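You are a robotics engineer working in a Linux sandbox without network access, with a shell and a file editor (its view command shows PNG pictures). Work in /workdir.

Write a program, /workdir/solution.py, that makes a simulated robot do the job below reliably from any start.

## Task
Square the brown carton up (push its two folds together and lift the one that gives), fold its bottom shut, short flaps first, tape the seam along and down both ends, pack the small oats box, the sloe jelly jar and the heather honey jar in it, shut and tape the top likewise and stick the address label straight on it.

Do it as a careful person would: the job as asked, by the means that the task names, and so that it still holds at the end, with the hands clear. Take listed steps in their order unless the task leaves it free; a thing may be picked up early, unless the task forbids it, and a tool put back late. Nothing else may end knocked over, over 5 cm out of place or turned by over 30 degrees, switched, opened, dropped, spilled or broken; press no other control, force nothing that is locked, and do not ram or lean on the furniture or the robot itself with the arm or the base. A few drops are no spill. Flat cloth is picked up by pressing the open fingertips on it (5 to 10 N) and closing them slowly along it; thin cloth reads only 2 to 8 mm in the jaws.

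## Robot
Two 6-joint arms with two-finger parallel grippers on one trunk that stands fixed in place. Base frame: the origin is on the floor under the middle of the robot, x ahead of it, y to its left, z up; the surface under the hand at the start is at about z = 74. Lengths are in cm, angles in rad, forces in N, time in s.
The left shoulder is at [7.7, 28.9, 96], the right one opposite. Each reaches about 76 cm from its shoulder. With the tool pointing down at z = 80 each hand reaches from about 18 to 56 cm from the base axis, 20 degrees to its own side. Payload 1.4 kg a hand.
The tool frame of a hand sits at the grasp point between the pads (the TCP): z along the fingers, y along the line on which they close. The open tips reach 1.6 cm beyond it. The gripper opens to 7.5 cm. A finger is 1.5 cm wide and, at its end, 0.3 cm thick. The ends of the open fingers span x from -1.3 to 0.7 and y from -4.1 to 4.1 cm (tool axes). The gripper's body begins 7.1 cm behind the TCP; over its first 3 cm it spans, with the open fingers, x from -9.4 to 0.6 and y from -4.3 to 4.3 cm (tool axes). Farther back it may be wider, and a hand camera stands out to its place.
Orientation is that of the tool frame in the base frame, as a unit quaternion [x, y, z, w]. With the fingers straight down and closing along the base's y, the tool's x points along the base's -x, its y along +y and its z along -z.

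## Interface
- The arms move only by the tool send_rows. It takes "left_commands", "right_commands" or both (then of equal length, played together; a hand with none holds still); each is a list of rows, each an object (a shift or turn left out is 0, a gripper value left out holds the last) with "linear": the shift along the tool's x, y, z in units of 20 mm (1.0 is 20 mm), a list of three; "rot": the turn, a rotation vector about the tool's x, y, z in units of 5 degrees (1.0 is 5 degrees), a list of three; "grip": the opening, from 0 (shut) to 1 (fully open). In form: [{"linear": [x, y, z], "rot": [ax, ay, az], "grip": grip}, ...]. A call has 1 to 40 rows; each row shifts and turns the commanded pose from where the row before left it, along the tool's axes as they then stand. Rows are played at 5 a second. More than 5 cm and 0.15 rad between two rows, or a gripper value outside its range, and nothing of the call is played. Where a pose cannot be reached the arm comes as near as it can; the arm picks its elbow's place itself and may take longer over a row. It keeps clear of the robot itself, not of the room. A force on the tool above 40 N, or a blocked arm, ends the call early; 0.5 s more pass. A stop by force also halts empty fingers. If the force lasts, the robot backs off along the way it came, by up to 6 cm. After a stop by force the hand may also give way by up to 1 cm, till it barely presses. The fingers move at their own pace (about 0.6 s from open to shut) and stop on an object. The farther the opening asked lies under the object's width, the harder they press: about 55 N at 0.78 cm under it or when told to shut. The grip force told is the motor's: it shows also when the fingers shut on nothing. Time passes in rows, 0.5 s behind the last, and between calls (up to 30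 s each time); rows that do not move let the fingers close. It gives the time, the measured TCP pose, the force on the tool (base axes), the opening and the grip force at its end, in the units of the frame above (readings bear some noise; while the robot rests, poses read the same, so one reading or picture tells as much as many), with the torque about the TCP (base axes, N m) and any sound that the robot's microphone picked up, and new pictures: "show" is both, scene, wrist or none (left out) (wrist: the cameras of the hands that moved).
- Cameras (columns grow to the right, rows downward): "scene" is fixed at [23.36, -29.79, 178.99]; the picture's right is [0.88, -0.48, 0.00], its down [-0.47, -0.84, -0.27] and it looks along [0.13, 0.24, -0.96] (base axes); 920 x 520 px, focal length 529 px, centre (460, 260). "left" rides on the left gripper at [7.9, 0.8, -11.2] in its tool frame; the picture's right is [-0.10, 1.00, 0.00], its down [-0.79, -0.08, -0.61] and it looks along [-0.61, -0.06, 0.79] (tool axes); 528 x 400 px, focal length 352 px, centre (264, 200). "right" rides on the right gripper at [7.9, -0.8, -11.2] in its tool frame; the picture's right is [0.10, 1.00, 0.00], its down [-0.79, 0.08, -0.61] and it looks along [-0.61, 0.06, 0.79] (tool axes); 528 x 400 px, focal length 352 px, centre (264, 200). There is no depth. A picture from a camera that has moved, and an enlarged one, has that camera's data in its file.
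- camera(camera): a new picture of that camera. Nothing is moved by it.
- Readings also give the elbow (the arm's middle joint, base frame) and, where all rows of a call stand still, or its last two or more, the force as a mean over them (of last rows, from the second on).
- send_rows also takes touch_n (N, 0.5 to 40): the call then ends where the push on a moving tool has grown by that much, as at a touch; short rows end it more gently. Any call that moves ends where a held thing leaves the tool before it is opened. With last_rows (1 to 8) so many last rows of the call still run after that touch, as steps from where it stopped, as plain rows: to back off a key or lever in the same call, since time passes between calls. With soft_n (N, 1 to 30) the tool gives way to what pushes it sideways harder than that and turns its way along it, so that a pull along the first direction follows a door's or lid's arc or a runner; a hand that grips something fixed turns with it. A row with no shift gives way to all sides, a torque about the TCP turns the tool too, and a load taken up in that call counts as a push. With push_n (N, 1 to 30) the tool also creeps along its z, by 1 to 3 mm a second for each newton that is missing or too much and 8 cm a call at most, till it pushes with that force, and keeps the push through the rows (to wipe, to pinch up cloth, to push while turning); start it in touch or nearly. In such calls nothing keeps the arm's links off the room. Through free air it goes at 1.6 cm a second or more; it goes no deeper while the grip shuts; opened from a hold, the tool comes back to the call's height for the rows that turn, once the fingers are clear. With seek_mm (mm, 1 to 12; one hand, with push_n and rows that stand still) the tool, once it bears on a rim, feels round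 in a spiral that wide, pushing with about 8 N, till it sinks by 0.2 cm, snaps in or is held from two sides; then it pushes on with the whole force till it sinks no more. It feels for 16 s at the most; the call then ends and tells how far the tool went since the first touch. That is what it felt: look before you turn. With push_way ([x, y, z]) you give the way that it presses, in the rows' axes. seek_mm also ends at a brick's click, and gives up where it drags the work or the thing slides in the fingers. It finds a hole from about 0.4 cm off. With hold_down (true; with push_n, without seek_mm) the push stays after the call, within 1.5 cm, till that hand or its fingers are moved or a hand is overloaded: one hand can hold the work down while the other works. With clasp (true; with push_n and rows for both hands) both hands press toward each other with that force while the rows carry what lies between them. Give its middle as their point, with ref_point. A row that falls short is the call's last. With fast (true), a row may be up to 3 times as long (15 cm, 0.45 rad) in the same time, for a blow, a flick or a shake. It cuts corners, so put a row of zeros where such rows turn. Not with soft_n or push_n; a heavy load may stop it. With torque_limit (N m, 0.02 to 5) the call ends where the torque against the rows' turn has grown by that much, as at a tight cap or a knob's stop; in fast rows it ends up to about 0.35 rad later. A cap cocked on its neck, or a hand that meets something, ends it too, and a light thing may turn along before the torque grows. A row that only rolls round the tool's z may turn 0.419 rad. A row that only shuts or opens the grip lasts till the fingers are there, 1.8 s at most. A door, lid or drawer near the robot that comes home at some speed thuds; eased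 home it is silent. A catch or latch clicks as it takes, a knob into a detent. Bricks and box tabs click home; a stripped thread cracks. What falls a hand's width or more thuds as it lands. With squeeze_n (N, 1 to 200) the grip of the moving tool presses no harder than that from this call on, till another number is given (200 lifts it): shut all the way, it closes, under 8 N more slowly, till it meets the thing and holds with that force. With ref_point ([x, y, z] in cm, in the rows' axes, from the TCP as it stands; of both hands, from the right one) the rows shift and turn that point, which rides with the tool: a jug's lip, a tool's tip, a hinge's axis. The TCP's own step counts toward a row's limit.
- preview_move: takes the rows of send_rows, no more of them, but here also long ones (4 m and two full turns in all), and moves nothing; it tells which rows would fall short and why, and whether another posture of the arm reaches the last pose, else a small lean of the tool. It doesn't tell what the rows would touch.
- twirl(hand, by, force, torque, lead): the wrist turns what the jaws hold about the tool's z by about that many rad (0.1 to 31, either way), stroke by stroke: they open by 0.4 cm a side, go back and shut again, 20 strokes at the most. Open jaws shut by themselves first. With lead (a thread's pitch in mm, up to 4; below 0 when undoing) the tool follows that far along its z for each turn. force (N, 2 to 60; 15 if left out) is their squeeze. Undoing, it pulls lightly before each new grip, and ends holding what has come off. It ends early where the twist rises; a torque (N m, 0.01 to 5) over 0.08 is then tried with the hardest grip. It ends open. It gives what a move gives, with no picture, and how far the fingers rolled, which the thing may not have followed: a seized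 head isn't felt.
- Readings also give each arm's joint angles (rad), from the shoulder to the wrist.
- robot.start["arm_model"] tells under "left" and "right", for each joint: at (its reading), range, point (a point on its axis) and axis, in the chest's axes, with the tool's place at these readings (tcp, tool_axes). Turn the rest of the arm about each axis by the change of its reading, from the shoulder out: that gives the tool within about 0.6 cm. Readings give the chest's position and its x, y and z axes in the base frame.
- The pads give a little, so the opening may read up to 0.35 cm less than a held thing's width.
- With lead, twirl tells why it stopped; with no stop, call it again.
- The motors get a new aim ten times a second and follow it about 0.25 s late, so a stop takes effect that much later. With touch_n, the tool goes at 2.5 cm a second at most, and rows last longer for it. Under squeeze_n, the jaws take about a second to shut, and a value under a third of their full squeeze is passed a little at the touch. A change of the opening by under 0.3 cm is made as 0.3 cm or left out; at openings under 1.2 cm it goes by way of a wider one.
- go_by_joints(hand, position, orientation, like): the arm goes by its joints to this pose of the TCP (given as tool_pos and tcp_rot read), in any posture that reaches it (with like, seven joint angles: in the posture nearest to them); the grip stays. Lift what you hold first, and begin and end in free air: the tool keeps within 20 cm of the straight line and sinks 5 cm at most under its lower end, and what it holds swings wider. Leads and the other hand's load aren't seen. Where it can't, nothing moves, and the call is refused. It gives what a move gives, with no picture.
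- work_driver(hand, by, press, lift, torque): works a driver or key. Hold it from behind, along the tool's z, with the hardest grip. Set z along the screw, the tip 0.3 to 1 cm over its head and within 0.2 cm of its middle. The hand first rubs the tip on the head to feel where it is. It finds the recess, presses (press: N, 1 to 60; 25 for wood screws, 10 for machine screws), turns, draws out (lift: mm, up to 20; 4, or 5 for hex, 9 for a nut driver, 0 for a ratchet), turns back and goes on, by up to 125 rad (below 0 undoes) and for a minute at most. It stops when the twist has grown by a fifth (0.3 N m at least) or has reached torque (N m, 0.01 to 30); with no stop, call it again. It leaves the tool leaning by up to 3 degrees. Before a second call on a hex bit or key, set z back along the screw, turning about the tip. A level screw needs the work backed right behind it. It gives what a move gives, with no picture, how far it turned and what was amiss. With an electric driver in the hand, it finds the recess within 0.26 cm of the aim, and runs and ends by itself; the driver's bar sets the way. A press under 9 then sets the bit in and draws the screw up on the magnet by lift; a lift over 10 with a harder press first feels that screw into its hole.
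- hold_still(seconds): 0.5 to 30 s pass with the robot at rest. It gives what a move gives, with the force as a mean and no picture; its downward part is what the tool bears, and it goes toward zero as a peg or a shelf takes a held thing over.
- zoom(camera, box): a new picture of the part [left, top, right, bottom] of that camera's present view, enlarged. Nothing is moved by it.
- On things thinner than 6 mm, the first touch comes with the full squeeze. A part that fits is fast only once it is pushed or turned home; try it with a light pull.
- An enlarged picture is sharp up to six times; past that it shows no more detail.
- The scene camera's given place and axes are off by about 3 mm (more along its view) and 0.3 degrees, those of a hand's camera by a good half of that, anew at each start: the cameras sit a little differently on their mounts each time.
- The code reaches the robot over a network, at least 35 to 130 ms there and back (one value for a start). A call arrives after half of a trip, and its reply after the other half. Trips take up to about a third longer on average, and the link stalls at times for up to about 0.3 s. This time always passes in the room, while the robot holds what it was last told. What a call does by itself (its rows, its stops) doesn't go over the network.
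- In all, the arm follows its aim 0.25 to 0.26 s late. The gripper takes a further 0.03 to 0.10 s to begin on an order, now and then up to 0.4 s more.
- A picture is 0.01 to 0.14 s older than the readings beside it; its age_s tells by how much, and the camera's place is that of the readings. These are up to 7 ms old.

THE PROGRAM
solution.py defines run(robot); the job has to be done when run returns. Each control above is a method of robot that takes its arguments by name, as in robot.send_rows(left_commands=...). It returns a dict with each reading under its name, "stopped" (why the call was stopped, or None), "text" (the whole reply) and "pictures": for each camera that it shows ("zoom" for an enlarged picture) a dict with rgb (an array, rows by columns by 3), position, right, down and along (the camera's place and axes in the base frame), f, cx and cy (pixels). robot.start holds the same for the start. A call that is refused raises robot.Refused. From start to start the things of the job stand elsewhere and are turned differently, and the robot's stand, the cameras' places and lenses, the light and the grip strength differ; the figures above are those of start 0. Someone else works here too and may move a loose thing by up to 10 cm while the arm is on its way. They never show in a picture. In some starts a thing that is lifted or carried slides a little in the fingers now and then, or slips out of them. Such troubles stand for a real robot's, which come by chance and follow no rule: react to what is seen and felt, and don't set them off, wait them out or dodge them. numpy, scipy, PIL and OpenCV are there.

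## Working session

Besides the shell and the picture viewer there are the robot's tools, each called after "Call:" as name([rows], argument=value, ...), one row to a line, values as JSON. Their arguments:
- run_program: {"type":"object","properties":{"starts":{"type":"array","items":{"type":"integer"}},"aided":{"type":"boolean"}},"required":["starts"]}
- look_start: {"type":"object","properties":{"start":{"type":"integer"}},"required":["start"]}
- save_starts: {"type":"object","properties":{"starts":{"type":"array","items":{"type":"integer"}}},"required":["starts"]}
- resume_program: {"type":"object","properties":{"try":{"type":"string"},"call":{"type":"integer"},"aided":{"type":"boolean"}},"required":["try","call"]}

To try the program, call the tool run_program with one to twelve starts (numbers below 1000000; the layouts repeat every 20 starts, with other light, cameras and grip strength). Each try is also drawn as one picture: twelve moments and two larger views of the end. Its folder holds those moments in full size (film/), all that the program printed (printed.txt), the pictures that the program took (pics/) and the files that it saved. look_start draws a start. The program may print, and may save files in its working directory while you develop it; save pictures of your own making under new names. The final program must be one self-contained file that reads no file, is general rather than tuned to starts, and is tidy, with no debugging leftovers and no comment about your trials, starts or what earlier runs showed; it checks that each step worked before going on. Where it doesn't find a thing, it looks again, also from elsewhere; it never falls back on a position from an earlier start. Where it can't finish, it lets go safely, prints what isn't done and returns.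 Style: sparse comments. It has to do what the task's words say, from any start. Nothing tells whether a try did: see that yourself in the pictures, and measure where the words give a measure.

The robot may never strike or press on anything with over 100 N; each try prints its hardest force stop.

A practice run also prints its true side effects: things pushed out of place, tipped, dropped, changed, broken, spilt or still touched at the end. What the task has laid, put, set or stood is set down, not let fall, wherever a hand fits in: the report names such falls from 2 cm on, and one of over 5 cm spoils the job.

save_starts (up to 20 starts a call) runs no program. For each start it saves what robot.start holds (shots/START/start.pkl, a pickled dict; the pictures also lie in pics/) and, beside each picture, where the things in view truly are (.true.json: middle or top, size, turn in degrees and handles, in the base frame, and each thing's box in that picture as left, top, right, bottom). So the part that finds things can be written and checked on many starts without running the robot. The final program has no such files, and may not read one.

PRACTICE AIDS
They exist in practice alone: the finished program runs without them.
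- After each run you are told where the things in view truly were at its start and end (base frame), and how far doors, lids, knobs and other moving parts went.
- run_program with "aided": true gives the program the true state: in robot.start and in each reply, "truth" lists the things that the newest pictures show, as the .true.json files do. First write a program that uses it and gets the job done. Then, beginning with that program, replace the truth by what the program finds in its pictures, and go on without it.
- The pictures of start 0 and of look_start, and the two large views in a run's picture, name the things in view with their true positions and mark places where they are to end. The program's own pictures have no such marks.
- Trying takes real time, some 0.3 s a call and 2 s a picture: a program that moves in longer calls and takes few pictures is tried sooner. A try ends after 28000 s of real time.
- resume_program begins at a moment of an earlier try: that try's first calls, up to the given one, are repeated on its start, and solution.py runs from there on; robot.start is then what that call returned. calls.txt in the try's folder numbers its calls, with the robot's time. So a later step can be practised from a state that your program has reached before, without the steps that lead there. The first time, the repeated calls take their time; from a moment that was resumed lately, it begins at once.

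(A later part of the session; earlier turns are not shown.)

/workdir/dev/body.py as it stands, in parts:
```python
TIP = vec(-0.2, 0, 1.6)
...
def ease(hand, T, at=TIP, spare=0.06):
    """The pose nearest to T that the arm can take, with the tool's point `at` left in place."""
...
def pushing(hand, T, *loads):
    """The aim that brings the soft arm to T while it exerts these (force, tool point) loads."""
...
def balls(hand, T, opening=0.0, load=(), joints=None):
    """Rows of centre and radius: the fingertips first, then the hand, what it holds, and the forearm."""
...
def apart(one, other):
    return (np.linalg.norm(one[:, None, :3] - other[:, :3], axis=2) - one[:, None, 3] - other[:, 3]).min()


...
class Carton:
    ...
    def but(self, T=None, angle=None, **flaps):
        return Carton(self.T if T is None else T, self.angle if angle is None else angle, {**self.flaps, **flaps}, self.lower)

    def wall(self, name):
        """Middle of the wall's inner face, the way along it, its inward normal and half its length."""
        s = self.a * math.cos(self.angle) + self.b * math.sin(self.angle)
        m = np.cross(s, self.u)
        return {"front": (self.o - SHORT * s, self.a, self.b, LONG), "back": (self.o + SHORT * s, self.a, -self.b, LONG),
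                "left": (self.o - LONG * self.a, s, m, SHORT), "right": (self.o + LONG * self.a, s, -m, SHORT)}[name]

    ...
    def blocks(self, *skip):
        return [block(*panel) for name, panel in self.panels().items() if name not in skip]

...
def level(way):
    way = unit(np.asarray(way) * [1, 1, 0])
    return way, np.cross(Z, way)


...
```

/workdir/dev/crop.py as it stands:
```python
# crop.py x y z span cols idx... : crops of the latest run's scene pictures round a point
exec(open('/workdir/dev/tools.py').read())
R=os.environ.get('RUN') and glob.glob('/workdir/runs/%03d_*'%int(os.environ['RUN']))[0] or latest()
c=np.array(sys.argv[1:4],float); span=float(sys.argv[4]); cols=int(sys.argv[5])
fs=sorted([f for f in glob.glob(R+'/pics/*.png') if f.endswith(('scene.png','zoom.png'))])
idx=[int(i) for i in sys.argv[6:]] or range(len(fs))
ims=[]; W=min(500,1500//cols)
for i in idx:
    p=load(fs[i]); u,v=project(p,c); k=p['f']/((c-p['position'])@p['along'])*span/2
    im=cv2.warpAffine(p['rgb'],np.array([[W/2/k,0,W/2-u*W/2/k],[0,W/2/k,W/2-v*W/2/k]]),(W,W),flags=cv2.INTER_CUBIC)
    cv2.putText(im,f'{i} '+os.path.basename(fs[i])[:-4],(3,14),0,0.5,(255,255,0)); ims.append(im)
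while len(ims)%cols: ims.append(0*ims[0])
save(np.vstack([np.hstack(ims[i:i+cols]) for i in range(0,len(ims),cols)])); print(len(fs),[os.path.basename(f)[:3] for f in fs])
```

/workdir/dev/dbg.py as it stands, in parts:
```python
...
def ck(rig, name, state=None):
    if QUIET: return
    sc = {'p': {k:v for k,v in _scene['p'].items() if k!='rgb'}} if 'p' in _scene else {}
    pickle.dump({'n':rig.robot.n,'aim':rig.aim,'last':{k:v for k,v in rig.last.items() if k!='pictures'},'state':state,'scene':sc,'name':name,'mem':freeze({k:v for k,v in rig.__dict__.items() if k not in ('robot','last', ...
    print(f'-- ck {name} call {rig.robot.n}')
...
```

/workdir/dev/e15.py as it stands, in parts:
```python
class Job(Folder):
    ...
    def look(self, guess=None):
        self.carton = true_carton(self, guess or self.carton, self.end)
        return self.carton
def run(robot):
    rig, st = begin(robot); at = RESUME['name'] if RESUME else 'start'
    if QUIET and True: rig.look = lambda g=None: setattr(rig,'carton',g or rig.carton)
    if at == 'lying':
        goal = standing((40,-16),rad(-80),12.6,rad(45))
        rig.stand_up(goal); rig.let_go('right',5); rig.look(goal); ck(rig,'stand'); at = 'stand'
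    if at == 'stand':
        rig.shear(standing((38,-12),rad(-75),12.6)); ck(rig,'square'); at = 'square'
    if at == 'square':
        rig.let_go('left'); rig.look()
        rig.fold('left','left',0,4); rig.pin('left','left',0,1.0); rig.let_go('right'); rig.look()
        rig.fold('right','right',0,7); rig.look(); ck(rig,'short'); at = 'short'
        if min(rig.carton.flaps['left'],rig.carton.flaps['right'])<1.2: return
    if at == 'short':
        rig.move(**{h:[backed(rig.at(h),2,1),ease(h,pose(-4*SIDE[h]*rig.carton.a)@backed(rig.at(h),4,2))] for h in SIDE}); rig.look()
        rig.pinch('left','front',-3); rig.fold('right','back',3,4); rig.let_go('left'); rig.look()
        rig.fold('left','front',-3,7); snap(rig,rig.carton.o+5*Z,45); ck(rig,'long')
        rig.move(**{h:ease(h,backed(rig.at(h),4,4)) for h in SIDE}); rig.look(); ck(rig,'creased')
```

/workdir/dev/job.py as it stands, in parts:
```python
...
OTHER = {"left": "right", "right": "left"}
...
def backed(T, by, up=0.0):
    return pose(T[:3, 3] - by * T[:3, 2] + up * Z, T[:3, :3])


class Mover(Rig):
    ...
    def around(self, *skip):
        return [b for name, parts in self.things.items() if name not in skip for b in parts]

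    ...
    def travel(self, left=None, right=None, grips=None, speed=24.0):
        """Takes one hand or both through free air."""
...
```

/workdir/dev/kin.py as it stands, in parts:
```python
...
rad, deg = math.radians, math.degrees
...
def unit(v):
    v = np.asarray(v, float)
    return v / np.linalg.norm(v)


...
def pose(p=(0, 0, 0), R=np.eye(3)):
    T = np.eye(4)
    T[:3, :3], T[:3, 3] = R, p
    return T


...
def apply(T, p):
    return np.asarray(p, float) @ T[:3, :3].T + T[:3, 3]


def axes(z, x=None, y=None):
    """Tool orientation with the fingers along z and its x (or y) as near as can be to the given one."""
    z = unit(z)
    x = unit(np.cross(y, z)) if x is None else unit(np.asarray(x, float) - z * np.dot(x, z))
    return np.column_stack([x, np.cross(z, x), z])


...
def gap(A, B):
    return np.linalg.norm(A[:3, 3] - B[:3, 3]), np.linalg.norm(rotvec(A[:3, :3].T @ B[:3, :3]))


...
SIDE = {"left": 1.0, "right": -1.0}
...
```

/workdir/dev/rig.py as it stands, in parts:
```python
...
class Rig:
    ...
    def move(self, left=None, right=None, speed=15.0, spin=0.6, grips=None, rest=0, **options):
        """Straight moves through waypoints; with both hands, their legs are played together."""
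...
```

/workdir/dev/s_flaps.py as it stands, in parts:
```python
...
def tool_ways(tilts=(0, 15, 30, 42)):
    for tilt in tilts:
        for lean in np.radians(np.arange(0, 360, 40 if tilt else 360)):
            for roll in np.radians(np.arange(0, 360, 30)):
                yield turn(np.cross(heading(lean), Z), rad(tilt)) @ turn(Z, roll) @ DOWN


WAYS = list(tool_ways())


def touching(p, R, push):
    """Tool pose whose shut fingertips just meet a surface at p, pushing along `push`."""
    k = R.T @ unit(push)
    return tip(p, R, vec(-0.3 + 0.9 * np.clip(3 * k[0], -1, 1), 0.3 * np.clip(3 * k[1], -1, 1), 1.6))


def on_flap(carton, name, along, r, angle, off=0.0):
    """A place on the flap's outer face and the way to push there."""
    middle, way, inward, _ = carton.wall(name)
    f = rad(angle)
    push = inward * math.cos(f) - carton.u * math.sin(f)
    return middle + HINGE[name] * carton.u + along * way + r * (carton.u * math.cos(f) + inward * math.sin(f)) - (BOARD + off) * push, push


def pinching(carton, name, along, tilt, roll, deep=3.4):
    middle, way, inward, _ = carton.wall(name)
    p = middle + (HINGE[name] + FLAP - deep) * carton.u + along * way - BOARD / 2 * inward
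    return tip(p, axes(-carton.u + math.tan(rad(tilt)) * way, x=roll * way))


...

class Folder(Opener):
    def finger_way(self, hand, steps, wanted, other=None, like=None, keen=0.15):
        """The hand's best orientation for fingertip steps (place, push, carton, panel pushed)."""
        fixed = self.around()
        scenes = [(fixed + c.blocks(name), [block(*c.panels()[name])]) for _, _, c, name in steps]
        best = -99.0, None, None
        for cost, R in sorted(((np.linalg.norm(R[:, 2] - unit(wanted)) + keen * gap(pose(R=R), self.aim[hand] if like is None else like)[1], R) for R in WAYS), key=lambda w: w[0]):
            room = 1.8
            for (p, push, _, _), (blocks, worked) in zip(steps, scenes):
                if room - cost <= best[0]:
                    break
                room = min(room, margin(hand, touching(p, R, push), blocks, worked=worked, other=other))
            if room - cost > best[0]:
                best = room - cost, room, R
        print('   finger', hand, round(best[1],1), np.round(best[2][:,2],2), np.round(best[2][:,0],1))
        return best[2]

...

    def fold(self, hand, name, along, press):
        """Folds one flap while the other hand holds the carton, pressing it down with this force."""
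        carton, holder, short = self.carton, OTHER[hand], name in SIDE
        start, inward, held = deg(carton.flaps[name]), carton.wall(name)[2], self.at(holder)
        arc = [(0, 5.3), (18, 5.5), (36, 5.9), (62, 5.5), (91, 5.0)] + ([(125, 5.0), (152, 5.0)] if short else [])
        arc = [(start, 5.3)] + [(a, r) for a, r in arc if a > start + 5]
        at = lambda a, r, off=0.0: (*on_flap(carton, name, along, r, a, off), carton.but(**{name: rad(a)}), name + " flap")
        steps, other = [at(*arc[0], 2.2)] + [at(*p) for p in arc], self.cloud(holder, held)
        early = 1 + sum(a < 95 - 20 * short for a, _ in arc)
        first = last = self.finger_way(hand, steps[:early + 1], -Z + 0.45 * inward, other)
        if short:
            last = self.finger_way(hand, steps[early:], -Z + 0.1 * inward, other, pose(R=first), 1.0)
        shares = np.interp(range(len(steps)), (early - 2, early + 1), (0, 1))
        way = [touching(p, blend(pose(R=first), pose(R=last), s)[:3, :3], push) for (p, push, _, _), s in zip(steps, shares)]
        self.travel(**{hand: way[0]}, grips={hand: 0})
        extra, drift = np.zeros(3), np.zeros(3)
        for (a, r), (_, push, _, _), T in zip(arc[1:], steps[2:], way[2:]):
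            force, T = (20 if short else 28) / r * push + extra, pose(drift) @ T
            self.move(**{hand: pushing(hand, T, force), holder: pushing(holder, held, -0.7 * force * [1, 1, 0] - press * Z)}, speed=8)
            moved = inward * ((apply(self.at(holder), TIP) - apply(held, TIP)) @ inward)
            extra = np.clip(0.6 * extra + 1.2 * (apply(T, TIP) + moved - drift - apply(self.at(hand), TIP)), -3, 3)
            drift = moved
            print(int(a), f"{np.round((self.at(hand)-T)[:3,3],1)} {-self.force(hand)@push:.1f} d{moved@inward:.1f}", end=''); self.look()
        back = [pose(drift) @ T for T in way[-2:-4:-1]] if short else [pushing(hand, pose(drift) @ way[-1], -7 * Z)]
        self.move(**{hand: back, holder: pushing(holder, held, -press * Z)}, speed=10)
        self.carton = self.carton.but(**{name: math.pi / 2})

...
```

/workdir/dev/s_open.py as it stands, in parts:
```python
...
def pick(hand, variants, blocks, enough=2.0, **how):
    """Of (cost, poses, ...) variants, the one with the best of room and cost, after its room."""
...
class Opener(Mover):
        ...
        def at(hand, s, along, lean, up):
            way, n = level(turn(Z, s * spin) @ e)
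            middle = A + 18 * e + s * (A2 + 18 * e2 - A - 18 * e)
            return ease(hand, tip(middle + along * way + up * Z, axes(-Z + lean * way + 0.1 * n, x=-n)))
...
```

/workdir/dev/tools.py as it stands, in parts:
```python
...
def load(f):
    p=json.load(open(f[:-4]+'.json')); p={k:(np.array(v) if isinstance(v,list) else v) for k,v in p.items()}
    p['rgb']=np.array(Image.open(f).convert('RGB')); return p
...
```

View /workdir/pics/z.jpg

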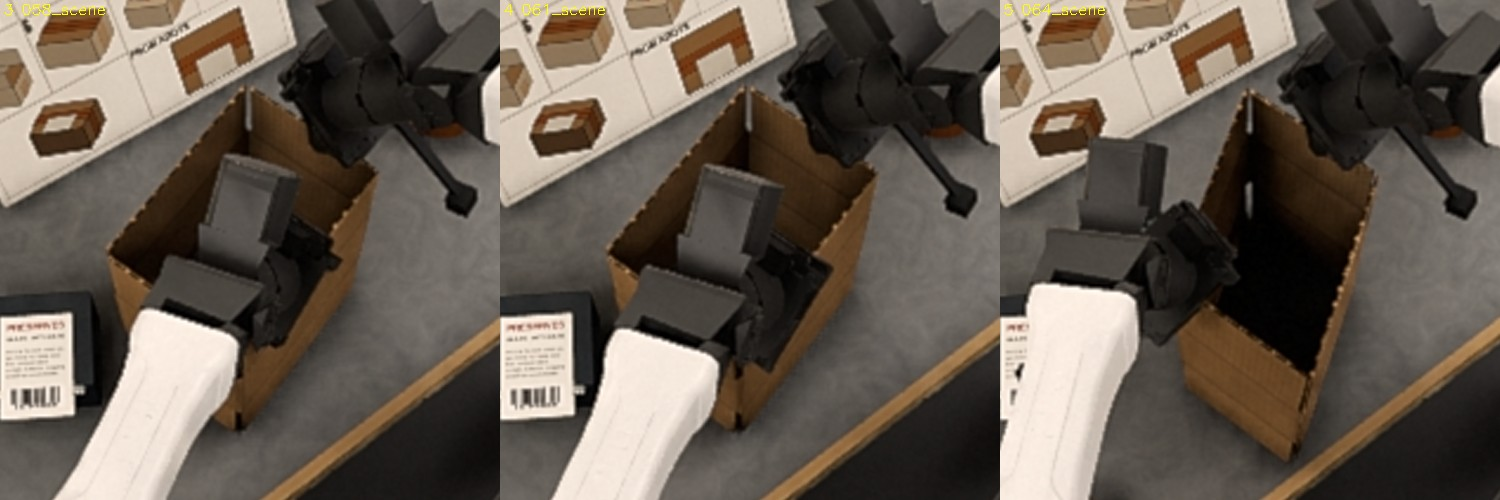

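```bash
cd /workdir/dev; python3 - <<'E'
s=open('s_flaps.py').read()
i=s.index("    def fold(self, hand, name, along, press):")
s=s[:i]+'''    def follow(self, ways, forces, extra):
        """One step of fingertips that push against a load only roughly known; `extra` learns what is lacking."""
        self.move(**{h: pushing(h, T, forces[h] + extra.get(h, 0)) for h, T in ways.items()}, speed=8)
        return {h: apply(T, TIP) - apply(self.at(h), TIP) for h, T in ways.items()}

    def fold(self, hand, name):
        """One fingertip backs the opposite wall while the other folds the flap level."""
        carton, backer = self.carton, OTHER[hand]
        inward = carton.wall(name)[2]
        arc = [(0, 5.3), (18, 5.5), (38, 5.8), (64, 5.5), (92, 5.0)]
        steps = [flap_step(carton, name, 0, 0, 5.3, 2.2)] + [flap_step(carton, name, 0, *p) for p in arc]
        backs = [wall_step(carton, ACROSS[name], 0, off) for off in (2.0, 0)]
        R = self.finger_way(backer, backs, -Z - 0.6 * inward)
        back = [touching(p, R, push) for p, push, _, _ in backs]
        R = self.finger_way(hand, steps, -Z + 0.45 * inward, balls(backer, back[1]))
        way = [touching(p, R, push) for p, push, _, _ in steps]
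        self.travel(**{hand: way[0], backer: back[0]}, grips={"left": 0, "right": 0}); self.look()
        self.move(**{hand: way[1], backer: back[1]}, speed=8); self.look()
        extra, drift = np.zeros(3), np.zeros(3)
        for (a, r), (_, push, _, _), T in zip(arc[1:], steps[2:], way[2:]):
            force, T = (20 if name in SIDE else 28) / r * push + extra, pose(drift) @ T
            brace = -0.85 * max(0, force @ inward) * inward
            self.move(**{hand: pushing(hand, T, force - 1.5 * push @ inward * Z), backer: pushing(backer, back[1], brace)}, speed=8)
            moved = inward * ((apply(self.at(backer), TIP) - apply(back[1], TIP)) @ inward) if a < 60 else drift
            extra = np.clip(0.6 * extra + 1.2 * (apply(T, TIP) + moved - drift - apply(self.at(hand), TIP)), -3, 3)
            drift = moved
            print(int(a), f"{np.round((self.at(hand)-T)[:3,3],1)} {-self.force(hand)@push:.1f} d{moved@inward:.1f}", end=''); self.look()
        self.move(**{hand: [pose(drift) @ way[-2], ease(hand, pose(drift + 2 * Z) @ way[2])], backer: back[0]}, speed=12)

    def tuck(self):
        """Both short flaps are pressed far into the carton, so that they stay level."""
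        carton = self.carton
        arc = [(60, 5.5), (92, 5.0), (125, 4.8), (155, 4.8)]
        steps, ways, other = {}, {}, None
        for h in SIDE:
            start = min(deg(carton.flaps[h]), 88)
            steps[h] = [flap_step(carton, h, 0, start, 5.5, 2.5)] + [flap_step(carton, h, 0, max(a, start), r) for a, r in arc]
            R = self.finger_way(h, steps[h], -Z + 0.3 * carton.wall(h)[2], other, wedge=1)
            ways[h] = [touching(p, R, push) for p, push, _, _ in steps[h]]
            other = balls(h, ways[h][2])
        self.travel(**{h: way[0] for h, way in ways.items()}, grips={"left": 0, "right": 0}); self.look()
        extra = {h: np.zeros(3) for h in SIDE}
        for k, (a, r) in enumerate(arc, 1):
            self.move(**{h: pushing(h, ways[h][k], 20 / r * steps[h][k][1] + extra[h]) for h in SIDE}, speed=8)
            for h in SIDE:
                extra[h] = np.clip(0.6 * extra[h] + 1.2 * (apply(ways[h][k], TIP) - apply(self.at(h), TIP)), -3, 3)
            print(a, *[np.round((self.at(h)-ways[h][k])[:3,3],1) for h in SIDE], end=''); self.look()
        self.move(**{h: [way[3], way[2], backed(way[2], 0, 3)] for h, way in ways.items()}, speed=12)
'''
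s=s.replace('''def pinching(''','''def flap_step(carton, name, along, angle, r, off=0.0):
    return (*on_flap(carton, name, along, r, angle, off), carton.but(**{name: rad(angle)}), name + " flap")


def wall_step(carton, name, along, off):
    return (*on_flap(carton, name, along, -1.0, 0, off), carton, name)


def pinching(''')
s=s.replace("WAYS = list(tool_ways())\n",'WAYS = list(tool_ways())\nACROSS = {"left": "right", "right": "left", "front": "back", "back": "front"}\n')
s=s.replace("like=None, keen=0.15):","wedge=-1):")
s=s.replace('''        for cost, R in sorted(((np.linalg.norm(R[:, 2] - unit(wanted)) + keen * gap(pose(R=R), self.aim[hand] if like is None else like)[1], R) for R in WAYS), key=lambda w: w[0]):''','''        toward = level(wanted)[0]
        costs = [np.linalg.norm(R[:, 2] - unit(wanted)) + 0.15 * gap(pose(R=R), self.aim[hand])[1] + max(0, wedge * R[:, 0] @ toward) for R in WAYS]
        for cost, R in sorted(zip(costs, WAYS), key=lambda w: w[0]):''')
i=s.index("    def follow("); j=s.index("    def fold(")
s=s[:i]+s[j:]
open('s_flaps.py','w').write(s)
s=open('e15.py').read()
i=s.index("    if at == 'square':")
s=s[:i]+'''    if at == 'square':
        rig.move(**rig.aim, rest=2, grips={'left':3,'right':3}); rig.move(**{h:ease(h,backed(rig.aim[h],5.5)) for h in SIDE}); rig.look()
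        for h in SIDE:
            rig.fold(h,h); rig.look(rig.carton.but(**{h:0.8}))
        rig.tuck(); rig.look(rig.carton.but(left=1.5,right=1.5)); ck(rig,'short'); at = 'short'
        if min(rig.carton.flaps['left'],rig.carton.flaps['right'])<1.2: return
    if at == 'short':
        for h,n in (('right','back'),('left','front')):
            rig.fold(h,n); rig.look(rig.carton.but(**{n:0.8}))
        ck(rig,'long')
'''
open('e15.py','w').write(s)
E
cat mock.py | head -50; python3 res.py 39 square; ./build.sh kin.py rig.py body.py job.py s_open.py s_flaps.py dbg.py resume.py e15.py; time python3 mock.py 7 2>&1 | tail -40 | cut -c1-200
```

```text
"""Kinematic dry run of solution.py: only checks reach and row limits."""
import sys, pickle, json, numpy as np, importlib.util, os
from scipy.spatial.transform import Rotation
spec = importlib.util.spec_from_file_location('sol', '/workdir/solution.py'); sol = importlib.util.module_from_spec(spec); spec.loader.exec_module(sol)
class Mock:
    class Refused(Exception): pass
    def __init__(s, n, start=None):
        s.start = pickle.load(open(f'/workdir/shots/{n}/start.pkl','rb'))
        T = {}
        for c in ['scene','left','right']:
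            for t in json.load(open(f'/workdir/shots/{n}/pics/000_{c}.true.json'))['things']: T[t['name']] = t
        s.start['truth'] = list(T.values())
        if start: s.start.update(start)
        s.T = {h: sol.pose(s.start[h+'_tool_pos'], Rotation.from_quat(s.start[h+'_tcp_rot']).as_matrix()) for h in sol.SIDE}
        if getattr(sol,'RESUME',None): s.T = {h: T.copy() for h,T in sol.RESUME['aim'].items()}
        s.t = 0; s.n = 0; s.w = {h: s.start[h+'_width'] for h in sol.SIDE}
    def reply(s):
        r = dict(s.start); r['time'] = s.t; r['text'] = ''; r['stopped'] = None
        for h in sol.SIDE:
            r[h+'_tool_pos'] = s.T[h][:3,3].tolist(); r[h+'_tcp_rot'] = Rotation.from_matrix(s.T[h][:3,:3]).as_quat().tolist(); r[h+'_width'] = s.w[h]
        r['pictures'] = dict(s.start['pictures']); r['pictures']['zoom'] = r['pictures']['scene']
        return r
    def send_rows(s, left_commands=None, right_commands=None, **o):
        s.n += 1
        for h, rows in (('left', left_commands), ('right', right_commands)):
            if not rows: continue
            assert len(rows) <= 40
            worst = (9, None)
            for r in rows:
                l, a = np.array(r.get('linear',[0,0,0]))*2, np.array(r.get('rot',[0,0,0]))*np.radians(5)
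                assert np.linalg.norm(l) <= 5.001 and np.linalg.norm(a) <= 0.1501, (l, a)
                s.T[h] = s.T[h] @ sol.pose(l, Rotation.from_rotvec(a).as_matrix())
                if 'grip' in r: s.w[h] = r['grip']*7.5
                q, room = sol.solve(h, s.T[h])
                if room < worst[0]: worst = (room, q, s.T[h][:3,3])
            if worst[0] < 0.04: print('MOCK call', s.n, h, 'room %.2f' % worst[0], np.round(worst[1],2), np.round(worst[2],1))
        s.t += len(left_commands or right_commands)/5 + 0.6
        return s.reply()
    def camera(s, **k): s.n += 1; return s.reply()
    zoom = hold_still = camera
if __name__ == '__main__':
    os.chdir('/tmp'); sol.QUIET = True
    start = pickle.load(open(sys.argv[2],'rb')) if len(sys.argv) > 2 else None
    m = Mock(int(sys.argv[1]), start); sol.run(m); print('mock time', round(m.t), 'calls', m.n)
039_start7 call 44
built
   finger right 1.1 [ 0.12  0.66 -0.74] [-0.5  0.7  0.5]
   finger left 1.8 [ 0.5   0.   -0.87] [-0.8 -0.5 -0.4]
18 [ 0.1 -1.8 -0.2] -0.8 d-1.138 [-0.5  0.8 -1.3] -0.6 d-0.064 [ 0.2 -1.  -0.3] -0.2 d-0.092 [-0.5  1.3 -1.3] 0.2 d-0.0   finger left 1.1 [ 0.12 -0.66 -0.74] [-0.5 -0.7  0.5]
   finger right 1.8 [ 0.04  0.25 -0.97] [-0.5  0.8  0.2]
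18 [-0.8  1.1 -0.3] 0.2 d-0.938 [ 0.2 -0.3 -0.8] 0.2 d-0.064 [-0.3  0.2 -0.6] 0.3 d-0.092 [ 0.2 -0.5 -0.7] 0.3 d-0.0   finger left 1.4 [ 0.2  -0.17 -0.97] [-0.5  0.8 -0.2]
   finger right -0.3 [ 0.12  0.66 -0.74] [-0.5 -0.6 -0.6]
60 [ 0.  -0.9 -0.9] [-0.7  0.2 -0.8]92 [-0.4  1.2 -1.2] [ 0.3 -0.7 -0.8]125 [-0.3  1.2 -0.6] [ 0.4 -0.9 -0.6]155 [-0.2  1.1 -0.1] [ 0.5 -0.8 -0.2]   finger left 1.1 [ 0.67  0.   -0.74] [0.6 0.5 0.6]
   finger right 1.8 [ 0.2   0.17 -0.97] [-0.5 -0.8 -0.2]
   ! tight way 0.4 ['left', 'right']
18 [-3.5 -1.2 -1.2] -0.0 d-1.838 [-0.7  0.5 -0.8] 0.1 d-0.164 [-1.5 -0.6 -1.1] 0.2 d-0.192 [ 1.3  0.5 -0.3] 0.3 d-0.1   finger right 0.3 [ 0.04  0.25 -0.97] [-0.9 -0.5 -0.2]
   finger left 1.8 [ 0.38 -0.32 -0.87] [0.8 0.5 0.2]
18 [ 1.8  1.9 -1.1] 0.3 d-3.038 [-0.4 -0.5 -1.2] 0.3 d-0.164 [ 1.5  1.4 -1. ] 0.3 d-0.192 [-1.3 -0.5 -1.6] 0.2 d-0.1mock time 56 calls 37
real	0m16.008s
user	0m15.597s
sys	0m0.203s
```

```bash
cd /workdir/dev; python3 - <<'E'
s=open('s_flaps.py').read()
i=s.index("        arc = [(60, 5.5), (92, 5.0), (125, 4.8)"); j=s.index("        self.travel(**{h: way[0] for h, way in ways.items()}, grips")
s=s[:i]+'''        room, steps, ways = tucking_hands(carton, self.around()); print('   tuck', room)
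'''+s[j:]
s=s.replace("for k, (a, r) in enumerate(arc, 1):\n            self.move(**{h: pushing(h, ways[h][k], 20","for k, (a, r, _) in enumerate(TUCK, 1):\n            self.move(**{h: pushing(h, ways[h][k], 20")
s=s.replace('''class Folder(Opener):''','''TUCK = (62, 5.3, 32), (92, 4.8, 32), (125, 4.7, 26), (156, 4.8, 17)


def tucking_hands(carton, blocks):
    rooms, steps, ways = [], {}, {}
    for h in SIDE:
        start, inward = min(deg(carton.flaps[h]), 88), carton.wall(h)[2]
        steps[h] = [flap_step(carton, h, 0, start, 5.3, 2.5)] + [flap_step(carton, h, 0, max(a, start), r) for a, r, _ in TUCK]
        tilts = [TUCK[0][2]] + [t for _, _, t in TUCK]
        variants = [(abs(k) + abs(s), [touching(p, axes(-Z + math.tan(rad(t)) * inward + k * carton.b, x=s * carton.b - inward), push)
                                       for (p, push, _, _), t in zip(steps[h], tilts)]) for k in (0, 0.15, -0.15) for s in (0, 0.25, -0.25)]
        room, (_, ways[h]) = pick(h, variants, blocks + carton.blocks("left flap", "right flap", "left", "right"), 1.5)
        rooms.append(room)
    return rooms + [min(apart(balls("left", A), balls("right", B)) for A, B in zip(*ways.values()))], steps, ways


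class Folder(Opener):''')
open('s_flaps.py','w').write(s)
E
./build.sh kin.py rig.py body.py job.py s_open.py s_flaps.py dbg.py resume.py e15.py; time python3 mock.py 7 2>&1 | grep -i "tuck\|MOCK\|tight" | cut -c1-300
```

```text
built
18 [-0.8  1.1 -0.3] 0.2 d-0.938 [ 0.2 -0.3 -0.8] 0.2 d-0.064 [-0.3  0.2 -0.6] 0.3 d-0.092 [ 0.2 -0.5 -0.7] 0.3 d-0.0   tuck [1.5, 1.5, 2.1348490885180276]
18 [ 1.8  1.9 -1.1] 0.3 d-3.038 [-0.4 -0.5 -1.2] 0.3 d-0.164 [ 1.5  1.4 -1. ] 0.3 d-0.192 [-1.3 -0.5 -1.6] 0.2 d-0.1mock time 58 calls 37
real	0m3.421s
user	0m3.499s
sys	0m0.060s
```

Call:
resume_program(try="039_start7", call=44, aided=true)

```text
start 7: the program ran to its end; ended at 130 s after 43 calls; force stops 0; side effects: parcel left bottom is still touched; parcel back bottom is still touched; parcel right bottom is still touched; picture: runs/040_start7/film.png
truly, at the start (base frame, cm): brown carton middle [38.3, -16.7, 74.2], turned -110.0 degrees; small oats box middle [46.3, 27.3, 75.8], turned 80.0 degrees; brown carton inside top [34.1, -15.2, 81.8], turned -110.0 degrees; sloe jelly jar middle [28.2, 15.1, 77.1], turned -118.0 degrees; heather honey jar middle [23.0, 27.1, 77.1], turned 69.0 degrees; address label middle [45.1, 9.6, 81.5], turned -124.0 degrees; brown carton left bottom flap middle [31.5, -10.5, 74.8], turned to 0.0 degrees (shut 90.0, open 0.0); brown carton front bottom flap middle [29.9, -13.7, 74.2], turned to 0.0 degrees (shut 90.0, open 0.0); brown carton left wall middle [39.5, -13.4, 74.8], turned to 2.0 degrees (shut 90.0, open 0.0); label feeder middle [47.3, 8.1, 77.7], turned -124.0 degrees; brown carton back bottom flap middle [24.8, -27.8, 75.1], turned to 0.0 degrees (shut 90.0, open 0.0); brown carton back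 wall middle [33.2, -30.8, 75.1], turned to 178.0 degrees (shut 90.0, open 0.0); brown carton left top flap middle [47.5, -16.3, 74.8], turned to 0.0 degrees (shut 90.0, open 0.0); brown carton front top flap middle [46.6, -19.7, 74.2], turned to 0.0 degrees (shut 90.0, open 0.0); brown carton back top flap middle [41.6, -33.8, 75.1], turned to 0.0 degrees (shut 90.0, open 0.0)
truly, at the end (base frame, cm): brown carton middle [31.1, -15.4, 87.5], turned 17.0 degrees; small oats box middle [46.3, 27.3, 75.8], turned 80.0 degrees; address label middle [45.1, 9.6, 81.5], turned -124.0 degrees; brown carton left bottom flap middle [26.5, -13.5, 96.0], turned to 11.7 degrees (shut 90.0, open 0.0); brown carton right bottom flap middle [46.9, -6.3, 95.3], turned to 6.2 degrees (shut 90.0, open 0.0); brown carton front bottom flap middle [31.6, -15.9, 96.3], turned to -9.4 degrees (shut 90.0, open 0.0); brown carton back bottom flap middle [41.6, -3.7, 95.8], turned to -9.1 degrees (shut 90.0, open 0.0); brown carton left wall middle [25.7, -13.0, 87.6], turned to 28.0 degrees (shut 90.0, open 0.0); brown carton right wall middle [47.0, -6.7, 86.9], turned to 28.0 degrees (shut 90.0, open 0.0); brown carton back wall middle [41.5, -4.3, 87.0], turned to 151.9 degrees (shut 90.0, open 0.0); brown carton left top flap middle [25.3, -13.0, 79.1], turned to -1.3 degrees (shut 90.0, open 0.0); brown carton front top flap middle [30.8, -15.5, 78.6], turned to -0.5 degrees (shut 90.0, open 0.0); brown carton back top flap middle [41.2, -4.3, 78.1], turned to -0.9 degrees (shut 90.0, open 0.0); label feeder middle [47.3, 8.1, 77.7], turned -124.0 degrees; carton leaflet middle [75.1, -21.1, 87.3], turned -95.0 degrees; red tape gun middle [43.5, -52.5, 76.9], turned 24.0 degrees
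truly, parts that move: brown carton left bottom flap turns from 90 (shut) to 0 (open) degrees: 0 at the start, 0 to 80 on the way, 11.7 at the end; brown carton front bottom flap turns from 90 (shut) to 0 (open) degrees: 0 at the start, -16.6 to 0.8 on the way, -9.4 at the end; brown carton left wall turns from 90 (shut) to 0 (open) degrees: 2 at the start, 2 to 135 on the way, 28 at the end; brown carton back bottom flap turns from 90 (shut) to 0 (open) degrees: 0 at the start, -14.2 to 0.4 on the way, -9.1 at the end; brown carton back wall turns from 90 (shut) to 0 (open) degrees: 178 at the start, 45 to 178 on the way, 151.9 at the end; brown carton left top flap turns from 90 (shut) to 0 (open) degrees: 0 at the start, -1.3 to 0 on the way, -1.3 at the end; brown carton front top flap turns from 90 (shut) to 0 (open) degrees: 0 at the start, -1 to 1.3 on the way, -0.5 at the end; brown carton back top flap turns from 90 (shut) to 0 (open) degrees: 0 at the start, -8 to 1.8 on the way, -0.9 at the end
   o[ 38.  -12.3  86.6] yaw-74 c[-0. -0. -1.] th88.1 
   finger right 1.1 [ 0.12  0.66 -0.74] [-0.5  0.7  0.5]
   finger left 1.8 [ 0.5   0.   -0.87] [-0.8 -0.5 -0.4]
   o[ 38.  -12.3  86.6] yaw-74 c[-0. -0. -1.] th88.1 
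   o[ 38.  -12.3  86.6] yaw-74 c[-0. -0. -1.] th88.1 
18 [-0.1  0.2 -0.3] 6.6 d0.1   o[ 38.1 -12.7  86.6] yaw-73 c[ 0. -0. -1.] th84.8 lB=12
38 [-0.3  0.8 -0.2] 6.5 d0.1   o[ 38.1 -12.7  86.6] yaw-73 c[ 0. -0. -1.] th84.8 lB=28
64 [-0.3  0.7  0.2] 6.2 d0.1   o[ 38.1 -12.7  86.6] yaw-74 c[ 0. -0. -1.] th85.2 lB=55
92 [-0.   0.4  0.7] 5.6 d0.1   o[ 38.2 -12.7  86.6] yaw-74 c[ 0. -0. -1.] th87.3 lB=80
   o[ 38.2 -13.   86.6] yaw-74 c[-0. -0. -1.] th85.5 lB=40
   finger left 1.1 [ 0.12 -0.66 -0.74] [-0.5 -0.7  0.5]
   finger right 1.8 [ 0.04  0.25 -0.97] [-0.5  0.8  0.2]
   o[ 38.2 -13.   86.6] yaw-74 c[-0. -0. -1.] th85.5 lB=40
   o[ 38.2 -13.   86.6] yaw-74 c[-0. -0. -1.] th85.5 lB=40
18 [-0.  -0.2 -0.5] 4.7 d0.1   o[ 39.1 -12.4  86.7] yaw-68 c[ 0.   -0.01 -1.  ] th82.9 lB=40 rB=10
38 [ 0.9 -1.3 -0.8] 6.8 d0.1   o[ 40.6 -11.6  86.7] yaw-59 c[-0. -0. -1.] th75.8 fB=-9 lB=40 rB=13
64 [ 1.  -1.7  0. ] 9.1 d0.1   o[ 41.5 -10.2  86.7] yaw-51 c[ 0. -0. -1.] th67.3 fB=-17 lB=40
92 [-0.8  0.1  0.1] 2.4 d0.1   o[37.1 -9.8 86.6] yaw-34 c[-0.  0. -1.] th45.1 fB=-11 lB=17
   o[ 37.3 -10.2  86.6] yaw-32 c[-0. -0. -1.] th62.9 fB=-6 lB=17
   tuck [1.5, -6.989166140591934, 1.862623205342599]
   o[ 37.3 -10.2  86.6] yaw-32 c[ 0. -0. -1.] th63.0 fB=-6 lB=17
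62 [-1.8  1.3 -1.1] [ 2.4 -0.7 -0.4]   o[ 34.7 -12.3  86.6] yaw-7 c[ 0. -0. -1.] th48.8 fB=-13 kB=-9 lB=21 rB=16
92 [-1.6  0.4  0.4] [ 0.6 -0.6 -0.3]   o[ 35.4 -11.   86.7] yaw8 c[ 0. -0. -1.] th30.6 fB=-14 kB=-12 lB=17 rB=15
125 [-0.8 -0.5  2.7] [ 0.3 -0.5  1.6]   o[ 35.5 -11.2  86.6] yaw9 c[ 0. -0. -1.] th24.8 fB=-12 kB=-14 lB=14 rB=16 kT=-6
156 [-0.  -1.5  4.4] [ 0.7 -0.4  3.2]   o[ 35.6 -11.2  86.6] yaw9 c[ 0.   -0.01 -1.  ] th23.0 fB=-10 kB=-13 lB=12 rB=15 kT=-8
   o[36.3 -9.9 87.2] yaw17 c[-0.03 -0.01 -1.  ] th28.1 fB=-9 kB=-9 lB=12 rB=6
-- ck short call 87
```

```bash
cd /workdir/dev; python3 - <<'E'
s=open('s_flaps.py').read()
i=s.index("        self.travel(**{hand: way[0], backer: back[0]}"); j=s.index("    def tuck(self):")
s=s[:i]+'''        self.travel(**{hand: way[0], backer: back[0]}, grips={"left": 0, "right": 0})
        forces = [STIFF_FLAP[name] / r * push for (_, r), (_, push, _, _) in zip(arc[1:], steps[2:])]
        self.move(**{hand: [way[1]] + [pushing(hand, T, F - 0.3 * (F @ inward) * Z) for T, F in zip(way[2:], forces)],
                     backer: [pushing(backer, back[1], -inward)] + [pushing(backer, back[1], -max(1, 0.85 * F @ inward) * inward) for F in forces]}, speed=13)
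        print(np.round((self.at(hand)-way[-1])[:3,3],1), end=''); self.look()
        self.move(**{hand: [way[-2], ease(hand, backed(way[2], 0, 2))], backer: back[0]}, speed=15)

'''+s[j:]
i=s.index('''        self.travel(**{h: way[0] for h, way in ways.items()}, grips={"left": 0, "right": 0}); self.look()''')
s=s[:i]+'''        self.travel(**{h: way[0] for h, way in ways.items()}, grips={"left": 0, "right": 0})
        self.move(**{h: [pushing(h, T, STIFF_FLAP[h] / r * step[1]) for T, step, (_, r, _) in zip(ways[h][1:], steps[h][1:], TUCK)] for h in SIDE}, speed=11)
        print(*[np.round((self.at(h)-ways[h][-1])[:3,3],1) for h in SIDE], end=''); self.look()
        self.move(**{h: [way[3], way[2], backed(way[2], 0, 3)] for h, way in ways.items()}, speed=14)
'''
s=s.replace('ACROSS = {','STIFF_FLAP = {"left": 28, "right": 28, "front": 38, "back": 38}\nACROSS = {')
open('s_flaps.py','w').write(s)
E
./build.sh kin.py rig.py body.py job.py s_open.py s_flaps.py dbg.py resume.py e15.py; python3 mock.py 7 2>&1 | grep -i "MOCK\|tight\|Error" | cut -c1-200
```

```text
built
[-2.1  2.1 -4.6]mock time 42 calls 18
```

Call:
resume_program(try="039_start7", call=44, aided=true)

```text
start 7: the program ran to its end; ended at 117 s after 18 calls; force stops 0; side effects: none; picture: runs/041_start7/film.png
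truly, at the start (base frame, cm): brown carton middle [38.3, -16.7, 74.2], turned -110.0 degrees; small oats box middle [46.3, 27.3, 75.8], turned 80.0 degrees; brown carton inside top [34.1, -15.2, 81.8], turned -110.0 degrees; sloe jelly jar middle [28.2, 15.1, 77.1], turned -118.0 degrees; heather honey jar middle [23.0, 27.1, 77.1], turned 69.0 degrees; address label middle [45.1, 9.6, 81.5], turned -124.0 degrees; brown carton left bottom flap middle [31.5, -10.5, 74.8], turned to 0.0 degrees (shut 90.0, open 0.0); brown carton front bottom flap middle [29.9, -13.7, 74.2], turned to 0.0 degrees (shut 90.0, open 0.0); brown carton left wall middle [39.5, -13.4, 74.8], turned to 2.0 degrees (shut 90.0, open 0.0); label feeder middle [47.3, 8.1, 77.7], turned -124.0 degrees; brown carton back bottom flap middle [24.8, -27.8, 75.1], turned to 0.0 degrees (shut 90.0, open 0.0); brown carton back wall middle [33.2, -30.8, 75.1], turned to 178.0 degrees (shut 90.0, open 0.0); brown carton left top flap middle [47.5, -16.3, 74.8], turned to 0.0 degrees (shut 90.0, open 0.0); brown carton front top flap middle [46.6, -19.7, 74.2], turned to 0.0 degrees (shut 90.0, open 0.0); brown carton back top flap middle [41.6, -33.8, 75.1], turned to 0.0 degrees (shut 90.0, open 0.0)
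truly, at the end (base frame, cm): brown carton middle [27.4, -4.0, 86.6], turned -58.0 degrees; small oats box middle [46.3, 27.3, 75.8], turned 80.0 degrees; brown carton inside top [33.9, 0.1, 91.1], turned -58.0 degrees; address label middle [45.1, 9.6, 81.5], turned -124.0 degrees; brown carton right bottom flap middle [39.7, -9.2, 95.1], turned to 9.5 degrees (shut 90.0, open 0.0); brown carton front bottom flap middle [27.3, -4.1, 95.5], turned to -1.4 degrees (shut 90.0, open 0.0); brown carton back bottom flap middle [40.8, 3.6, 95.5], turned to -0.6 degrees (shut 90.0, open 0.0); brown carton right wall middle [40.0, -9.7, 86.6], turned to 87.3 degrees (shut 90.0, open 0.0); brown carton left bottom flap middle [29.9, 6.2, 92.8], turned to 66.6 degrees (shut 90.0, open 0.0); brown carton back wall middle [40.8, 3.6, 86.6], turned to 92.7 degrees (shut 90.0, open 0.0); brown carton left wall middle [28.1, 9.3, 86.6], turned to 87.3 degrees (shut 90.0, open 0.0); brown carton right top flap middle [40.0, -9.8, 78.2], turned to -0.6 degrees (shut 90.0, open 0.0); brown carton front top flap middle [27.3, -4.1, 77.8], turned to -1.4 degrees (shut 90.0, open 0.0); brown carton back top flap middle [40.7, 3.5, 77.8], turned to 1.4 degrees (shut 90.0, open 0.0); brown carton left top flap middle [28.1, 9.3, 78.2], turned to -1.3 degrees (shut 90.0, open 0.0); label feeder middle [47.3, 8.1, 77.7], turned -124.0 degrees
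truly, parts that move: brown carton left bottom flap turns from 90 (shut) to 0 (open) degrees: 0 at the start, 0 to 85.4 on the way, 66.6 at the end; brown carton front bottom flap turns from 90 (shut) to 0 (open) degrees: 0 at the start, -11.9 to 0 on the way, -1.4 at the end; brown carton left wall turns from 90 (shut) to 0 (open) degrees: 2 at the start, 2 to 88.3 on the way, 87.3 at the end; brown carton back bottom flap turns from 90 (shut) to 0 (open) degrees: 0 at the start, -0.6 to 0.4 on the way, -0.6 at the end; brown carton back wall turns from 90 (shut) to 0 (open) degrees: 178 at the start, 91.7 to 178 on the way, 92.7 at the end; brown carton left top flap turns from 90 (shut) to 0 (open) degrees: 0 at the start, -1.3 to 0 on the way, -1.3 at the end; brown carton front top flap turns from 90 (shut) to 0 (open) degrees: 0 at the start, -1.4 to 0 on the way, -1.4 at the end; brown carton back top flap turns from 90 (shut) to 0 (open) degrees: 0 at the start, 0 to 1.8 on the way, 1.4 at the end
   o[ 38.  -12.3  86.6] yaw-74 c[-0. -0. -1.] th88.1 
   finger right 1.1 [ 0.12  0.66 -0.74] [-0.5  0.7  0.5]
   finger left 1.8 [ 0.5   0.   -0.87] [-0.8 -0.5 -0.4]
[-0.2  1.   0.1]   o[ 38.1 -12.5  86.6] yaw-74 c[ 0. -0. -1.] th87.4 lB=85
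   o[ 38.1 -12.8  86.6] yaw-74 c[-0. -0. -1.] th85.7 lB=42
   finger left 1.1 [ 0.12 -0.66 -0.74] [-0.5 -0.7  0.5]
   finger right 1.8 [ 0.04  0.25 -0.97] [-0.5  0.8  0.2]
[ 2.2 -4.  -1. ]   o[ 40.7 -10.4  86.6] yaw-55 c[ 0. -0. -1.] th74.4 fB=-12 lB=43 rB=7
   o[39.4 -9.7 86.6] yaw-61 c[ 0. -0. -1.] th82.6 lB=42 rB=7
   tuck [1.5, 0.5857027994292752, 2.1934170705142497]
[-2.2  3.9 -1.5] [ 0.6 -2.8  0.2]   o[34.1 -0.2 86.6] yaw-58 c[ 0. -0. -1.] th87.4 lB=70 rB=10
   o[34.1 -0.2 86.6] yaw-58 c[ 0. -0. -1.] th87.4 lB=67 rB=10
-- ck short call 62
```

```bash
cd /workdir/dev; python3 crop.py 39 -13 96 44 3 -6 -5 -4
```

```text
8 ['061', '064', '068', '070', '074', '076', '080', '082']
```

View /workdir/pics/z.jpg

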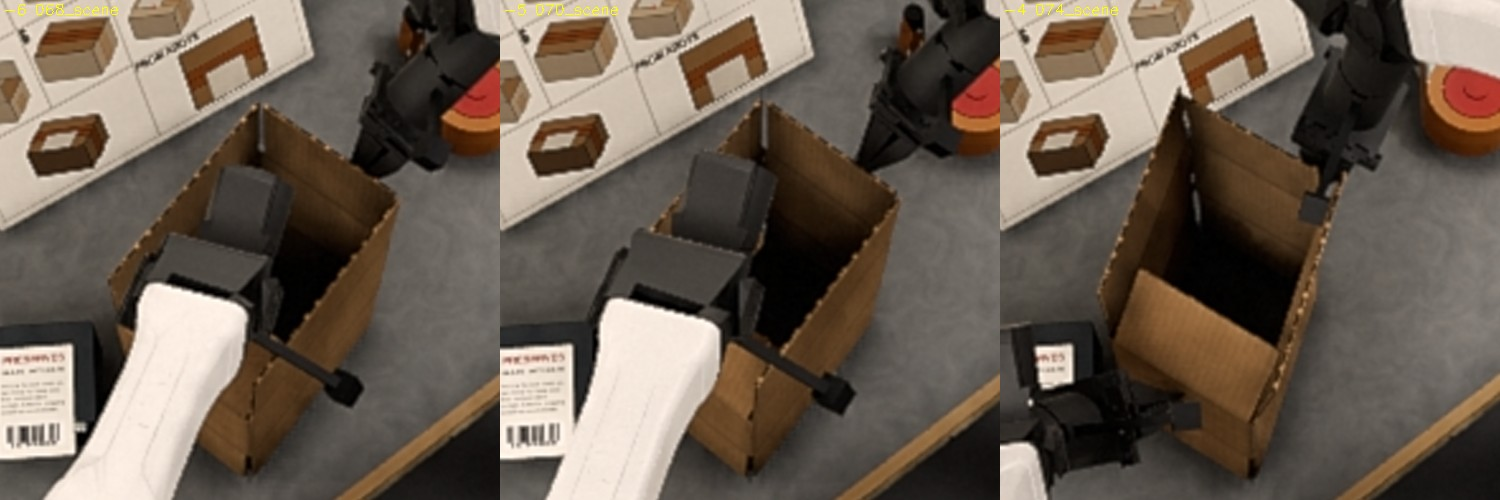

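```bash
cd /workdir; for r in 036 037 038; do echo $r; grep -E "lB|rB" runs/${r}_start7/printed.txt | sed -e 's/c\[[^]]*\]//' | cut -c1-130 | head -16; done; python3 - <<'E'
import pickle
L=pickle.load(open('/workdir/runs/041_start7/log.pkl','rb'))
for t in L[3]['truth']:
    if 'carton' in t['name']: print(t['name'], t.get('size'), t['centre'], t.get('now'), t.get('yaw'), t.get('tilt'))
E
```

```text
036
   carton o[ 46.9 -14.9  87.3] yaw-70  th39.8 cost0.02 fB=1 kB=4 lB=1 rB=-2 fT=4 lT=-1
   carton o[ 40.8 -15.4  87.5] yaw-77  th32.6 cost0.01 fB=1 kB=-4 lB=1 rB=-2 fT=4 lT=-1
   carton o[ 45.7 -15.   87.6] yaw-79  th46.1 cost0.02 fB=1 kB=7 lB=1 rB=-3 fT=2 lT=-1
   carton o[ 45.7 -14.4  86.6] yaw-84  th45.7 cost0.01 fB=1 kB=0 lB=1 rB=-1 fT=1 lT=-1
   carton o[ 45.8 -14.3  86.7] yaw-83  th45.1 cost0.02 fB=-1 kB=0 lB=1 rB=-2 fT=0 kT=1 lT=-1
   carton o[ 37.9 -12.7  86.9] yaw-71  th135.0 cost0.02 fB=-2 kB=0 lB=1 rB=5 fT=0 kT=1 lT=-1
   carton o[ 37.9 -12.2  86.6] yaw-73  th88.5 cost0.01 fB=-0 kB=0 lB=1 rB=1 fT=-0 kT=1 lT=-1
   carton o[ 37.9 -12.2  86.6] yaw-73  th88.5 cost0.01 fB=-0 kB=0 lB=1 rB=1 fT=-0 kT=1 lT=-1
   carton o[ 37.8 -11.   86.6] yaw-73  th96.3 cost0.01 fB=-2 kB=0 lB=1 rB=37 fT=-1 kT=2 lT=-1
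   carton o[ 37.8 -11.   86.6] yaw-73  th96.3 cost0.01 fB=-2 kB=0 lB=1 rB=36 fT=-1 kT=2 lT=-1
   carton o[ 37.2 -10.   86.6] yaw-73  th92.5 cost0.01 fB=-1 kB=0 lB=1 rB=22 fT=-1 kT=1 lT=-1
   carton o[ 37.5 -10.8  86.6] yaw-73  th95.6 cost0.02 fB=-1 kB=-2 lB=38 rB=26 kT=1 lT=-1 rT=-1
   carton o[ 37.8 -11.2  86.6] yaw-73  th96.1 cost0.01 fB=-1 kB=-2 lB=31 rB=27 kT=1 lT=-1 rT=-1
   carton o[40.8 -8.9 86.6] yaw-68  th80.8 cost0.02 fB=-0 kB=-1 lB=17 rB=18 fT=-1 lT=-1 rT=-1
   carton o[40.2 -9.  86.8] yaw-69  th81.9 cost0.02 fB=-0 kB=-0 lB=17 rB=17 fT=1 lT=-1 rT=-1
   carton o[38.6 -9.1 86.6] yaw-77  th84.4 cost0.02 fB=-0 kB=1 lB=17 rB=17 fT=1 lT=-1 rT=-1
037
   o[ 38.  -12.3  86.6] yaw-73  th87.2 lB=9 rB=11
   o[ 38.  -12.3  86.6] yaw-73  th87.1 lB=15 rB=18
   o[ 37.9 -12.9  86.6] yaw-71  th86.7 lB=20 rB=45
   o[ 38.  -13.6  86.6] yaw-70  th87.1 lB=22 rB=68
   o[ 38.2 -13.7  86.6] yaw-70  th87.5 lB=23 rB=91
   o[ 38.6 -14.4  86.6] yaw-70  th87.4 lB=18 rB=108
   o[ 39.6 -18.3  86.6] yaw-70  th86.7 lB=8 rB=56
038
18 [0.1 0.  0. ] 6.1 [ 0.1 -0.1 -0.2] 6.5   o[ 38.  -12.3  86.6] yaw-73  th85.6 lB=13 rB=13
36 [-0.6  1.7 -1. ] 7.5 [ 0.3 -0.7 -0.3] 6.5   o[ 38.  -12.3  86.6] yaw-72  th85.3 lB=16 rB=28
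54 [-0.7  2.  -0.5] 7.0 [ 0.6 -1.7 -0.3] 5.7   o[ 37.9 -13.   86.6] yaw-69  th82.8 kB=-4 lB=31 rB=44
72 [-0.2  1.5  0. ] 5.2 [ 0.7 -1.5  0.2] 6.8   o[ 38.3 -13.4  86.6] yaw-68  th85.4 kB=-4 lB=56 rB=63
90 [ 0.4 -0.3  0.9] 3.3 [-0.5  0.4  0.3] 2.5   o[ 38.6 -14.5  86.6] yaw-69  th87.3 lB=74 rB=65
108 [ 0.1 -0.2  2. ] 4.3 [0.1 0.2 0.9] 4.5   o[ 39.  -15.1  86.6] yaw-66  th87.4 lB=80 rB=72
126 [ 0.5 -0.9 -0. ] 2.1 [-0.3  0.9  1.2] 8.3   o[ 39.1 -15.3  86.6] yaw-66  th88.3 lB=138 rB=81
144 [ 0.4 -1.1 -0.5] 9.4 [-0.5  1.7  1.8] 17.1   o[ 39.2 -15.5  86.6] yaw-66  th88.5 fB=6 lB=161 rB=84
   o[ 39.2 -15.5  86.6] yaw-66  th88.6 lB=87 rB=45
0 [0.3 1.9 2.5] -0.2 [-1.8 -1.7  1.9] -1.9   o[ 39.2 -15.5  86.6] yaw-66  th88.6 lB=87 rB=45
18 [ 0.9 -0.5  1.9] 3.0 [-0.5  0.  -0.8] 2.4   o[ 40.9 -17.1  86.6] yaw-65  th91.3 lB=87 rB=45
36 [-0.4 -0.7  2.5] 7.6 [-0.2  0.3 -1.4] 4.9   o[ 41.2 -16.9  86.6] yaw-65  th91.2 lB=87 rB=45 fT=-4 kT=4
55 [-0.9 -0.7  3.6] 17.0 [ 0.   0.4 -1. ] 2.0   o[ 41.9 -16.6  86.6] yaw-65  th91.3 lB=87 rB=45 fT=-9 kT=9
73 [ 0.3 -1.5  4.9] 17.1 [ 0.1  0.3 -0.3] -3.4   o[ 44.  -17.5  86.6] yaw-64  th88.3 fB=5 lB=87 rB=45 fT=-12
92 [-0.1 -1.6  6.3] 22.2 [ 0.6  0.4 -0.3] 0.9   o[ 44.3 -17.4  86.5] yaw-64  th88.4 fB=5 lB=87 rB=45 fT=-14 kT=5
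   o[ 43.1 -16.8  86.6] yaw-68  th87.5 lB=87 rB=45
brown carton [22.0, 10.1, 0.4] [33.5, -13.0, 86.6] None -55.0 90Traceback (most recent call last):
  File "<stdin>", line 4, in <module>
KeyError: 'centre'
```

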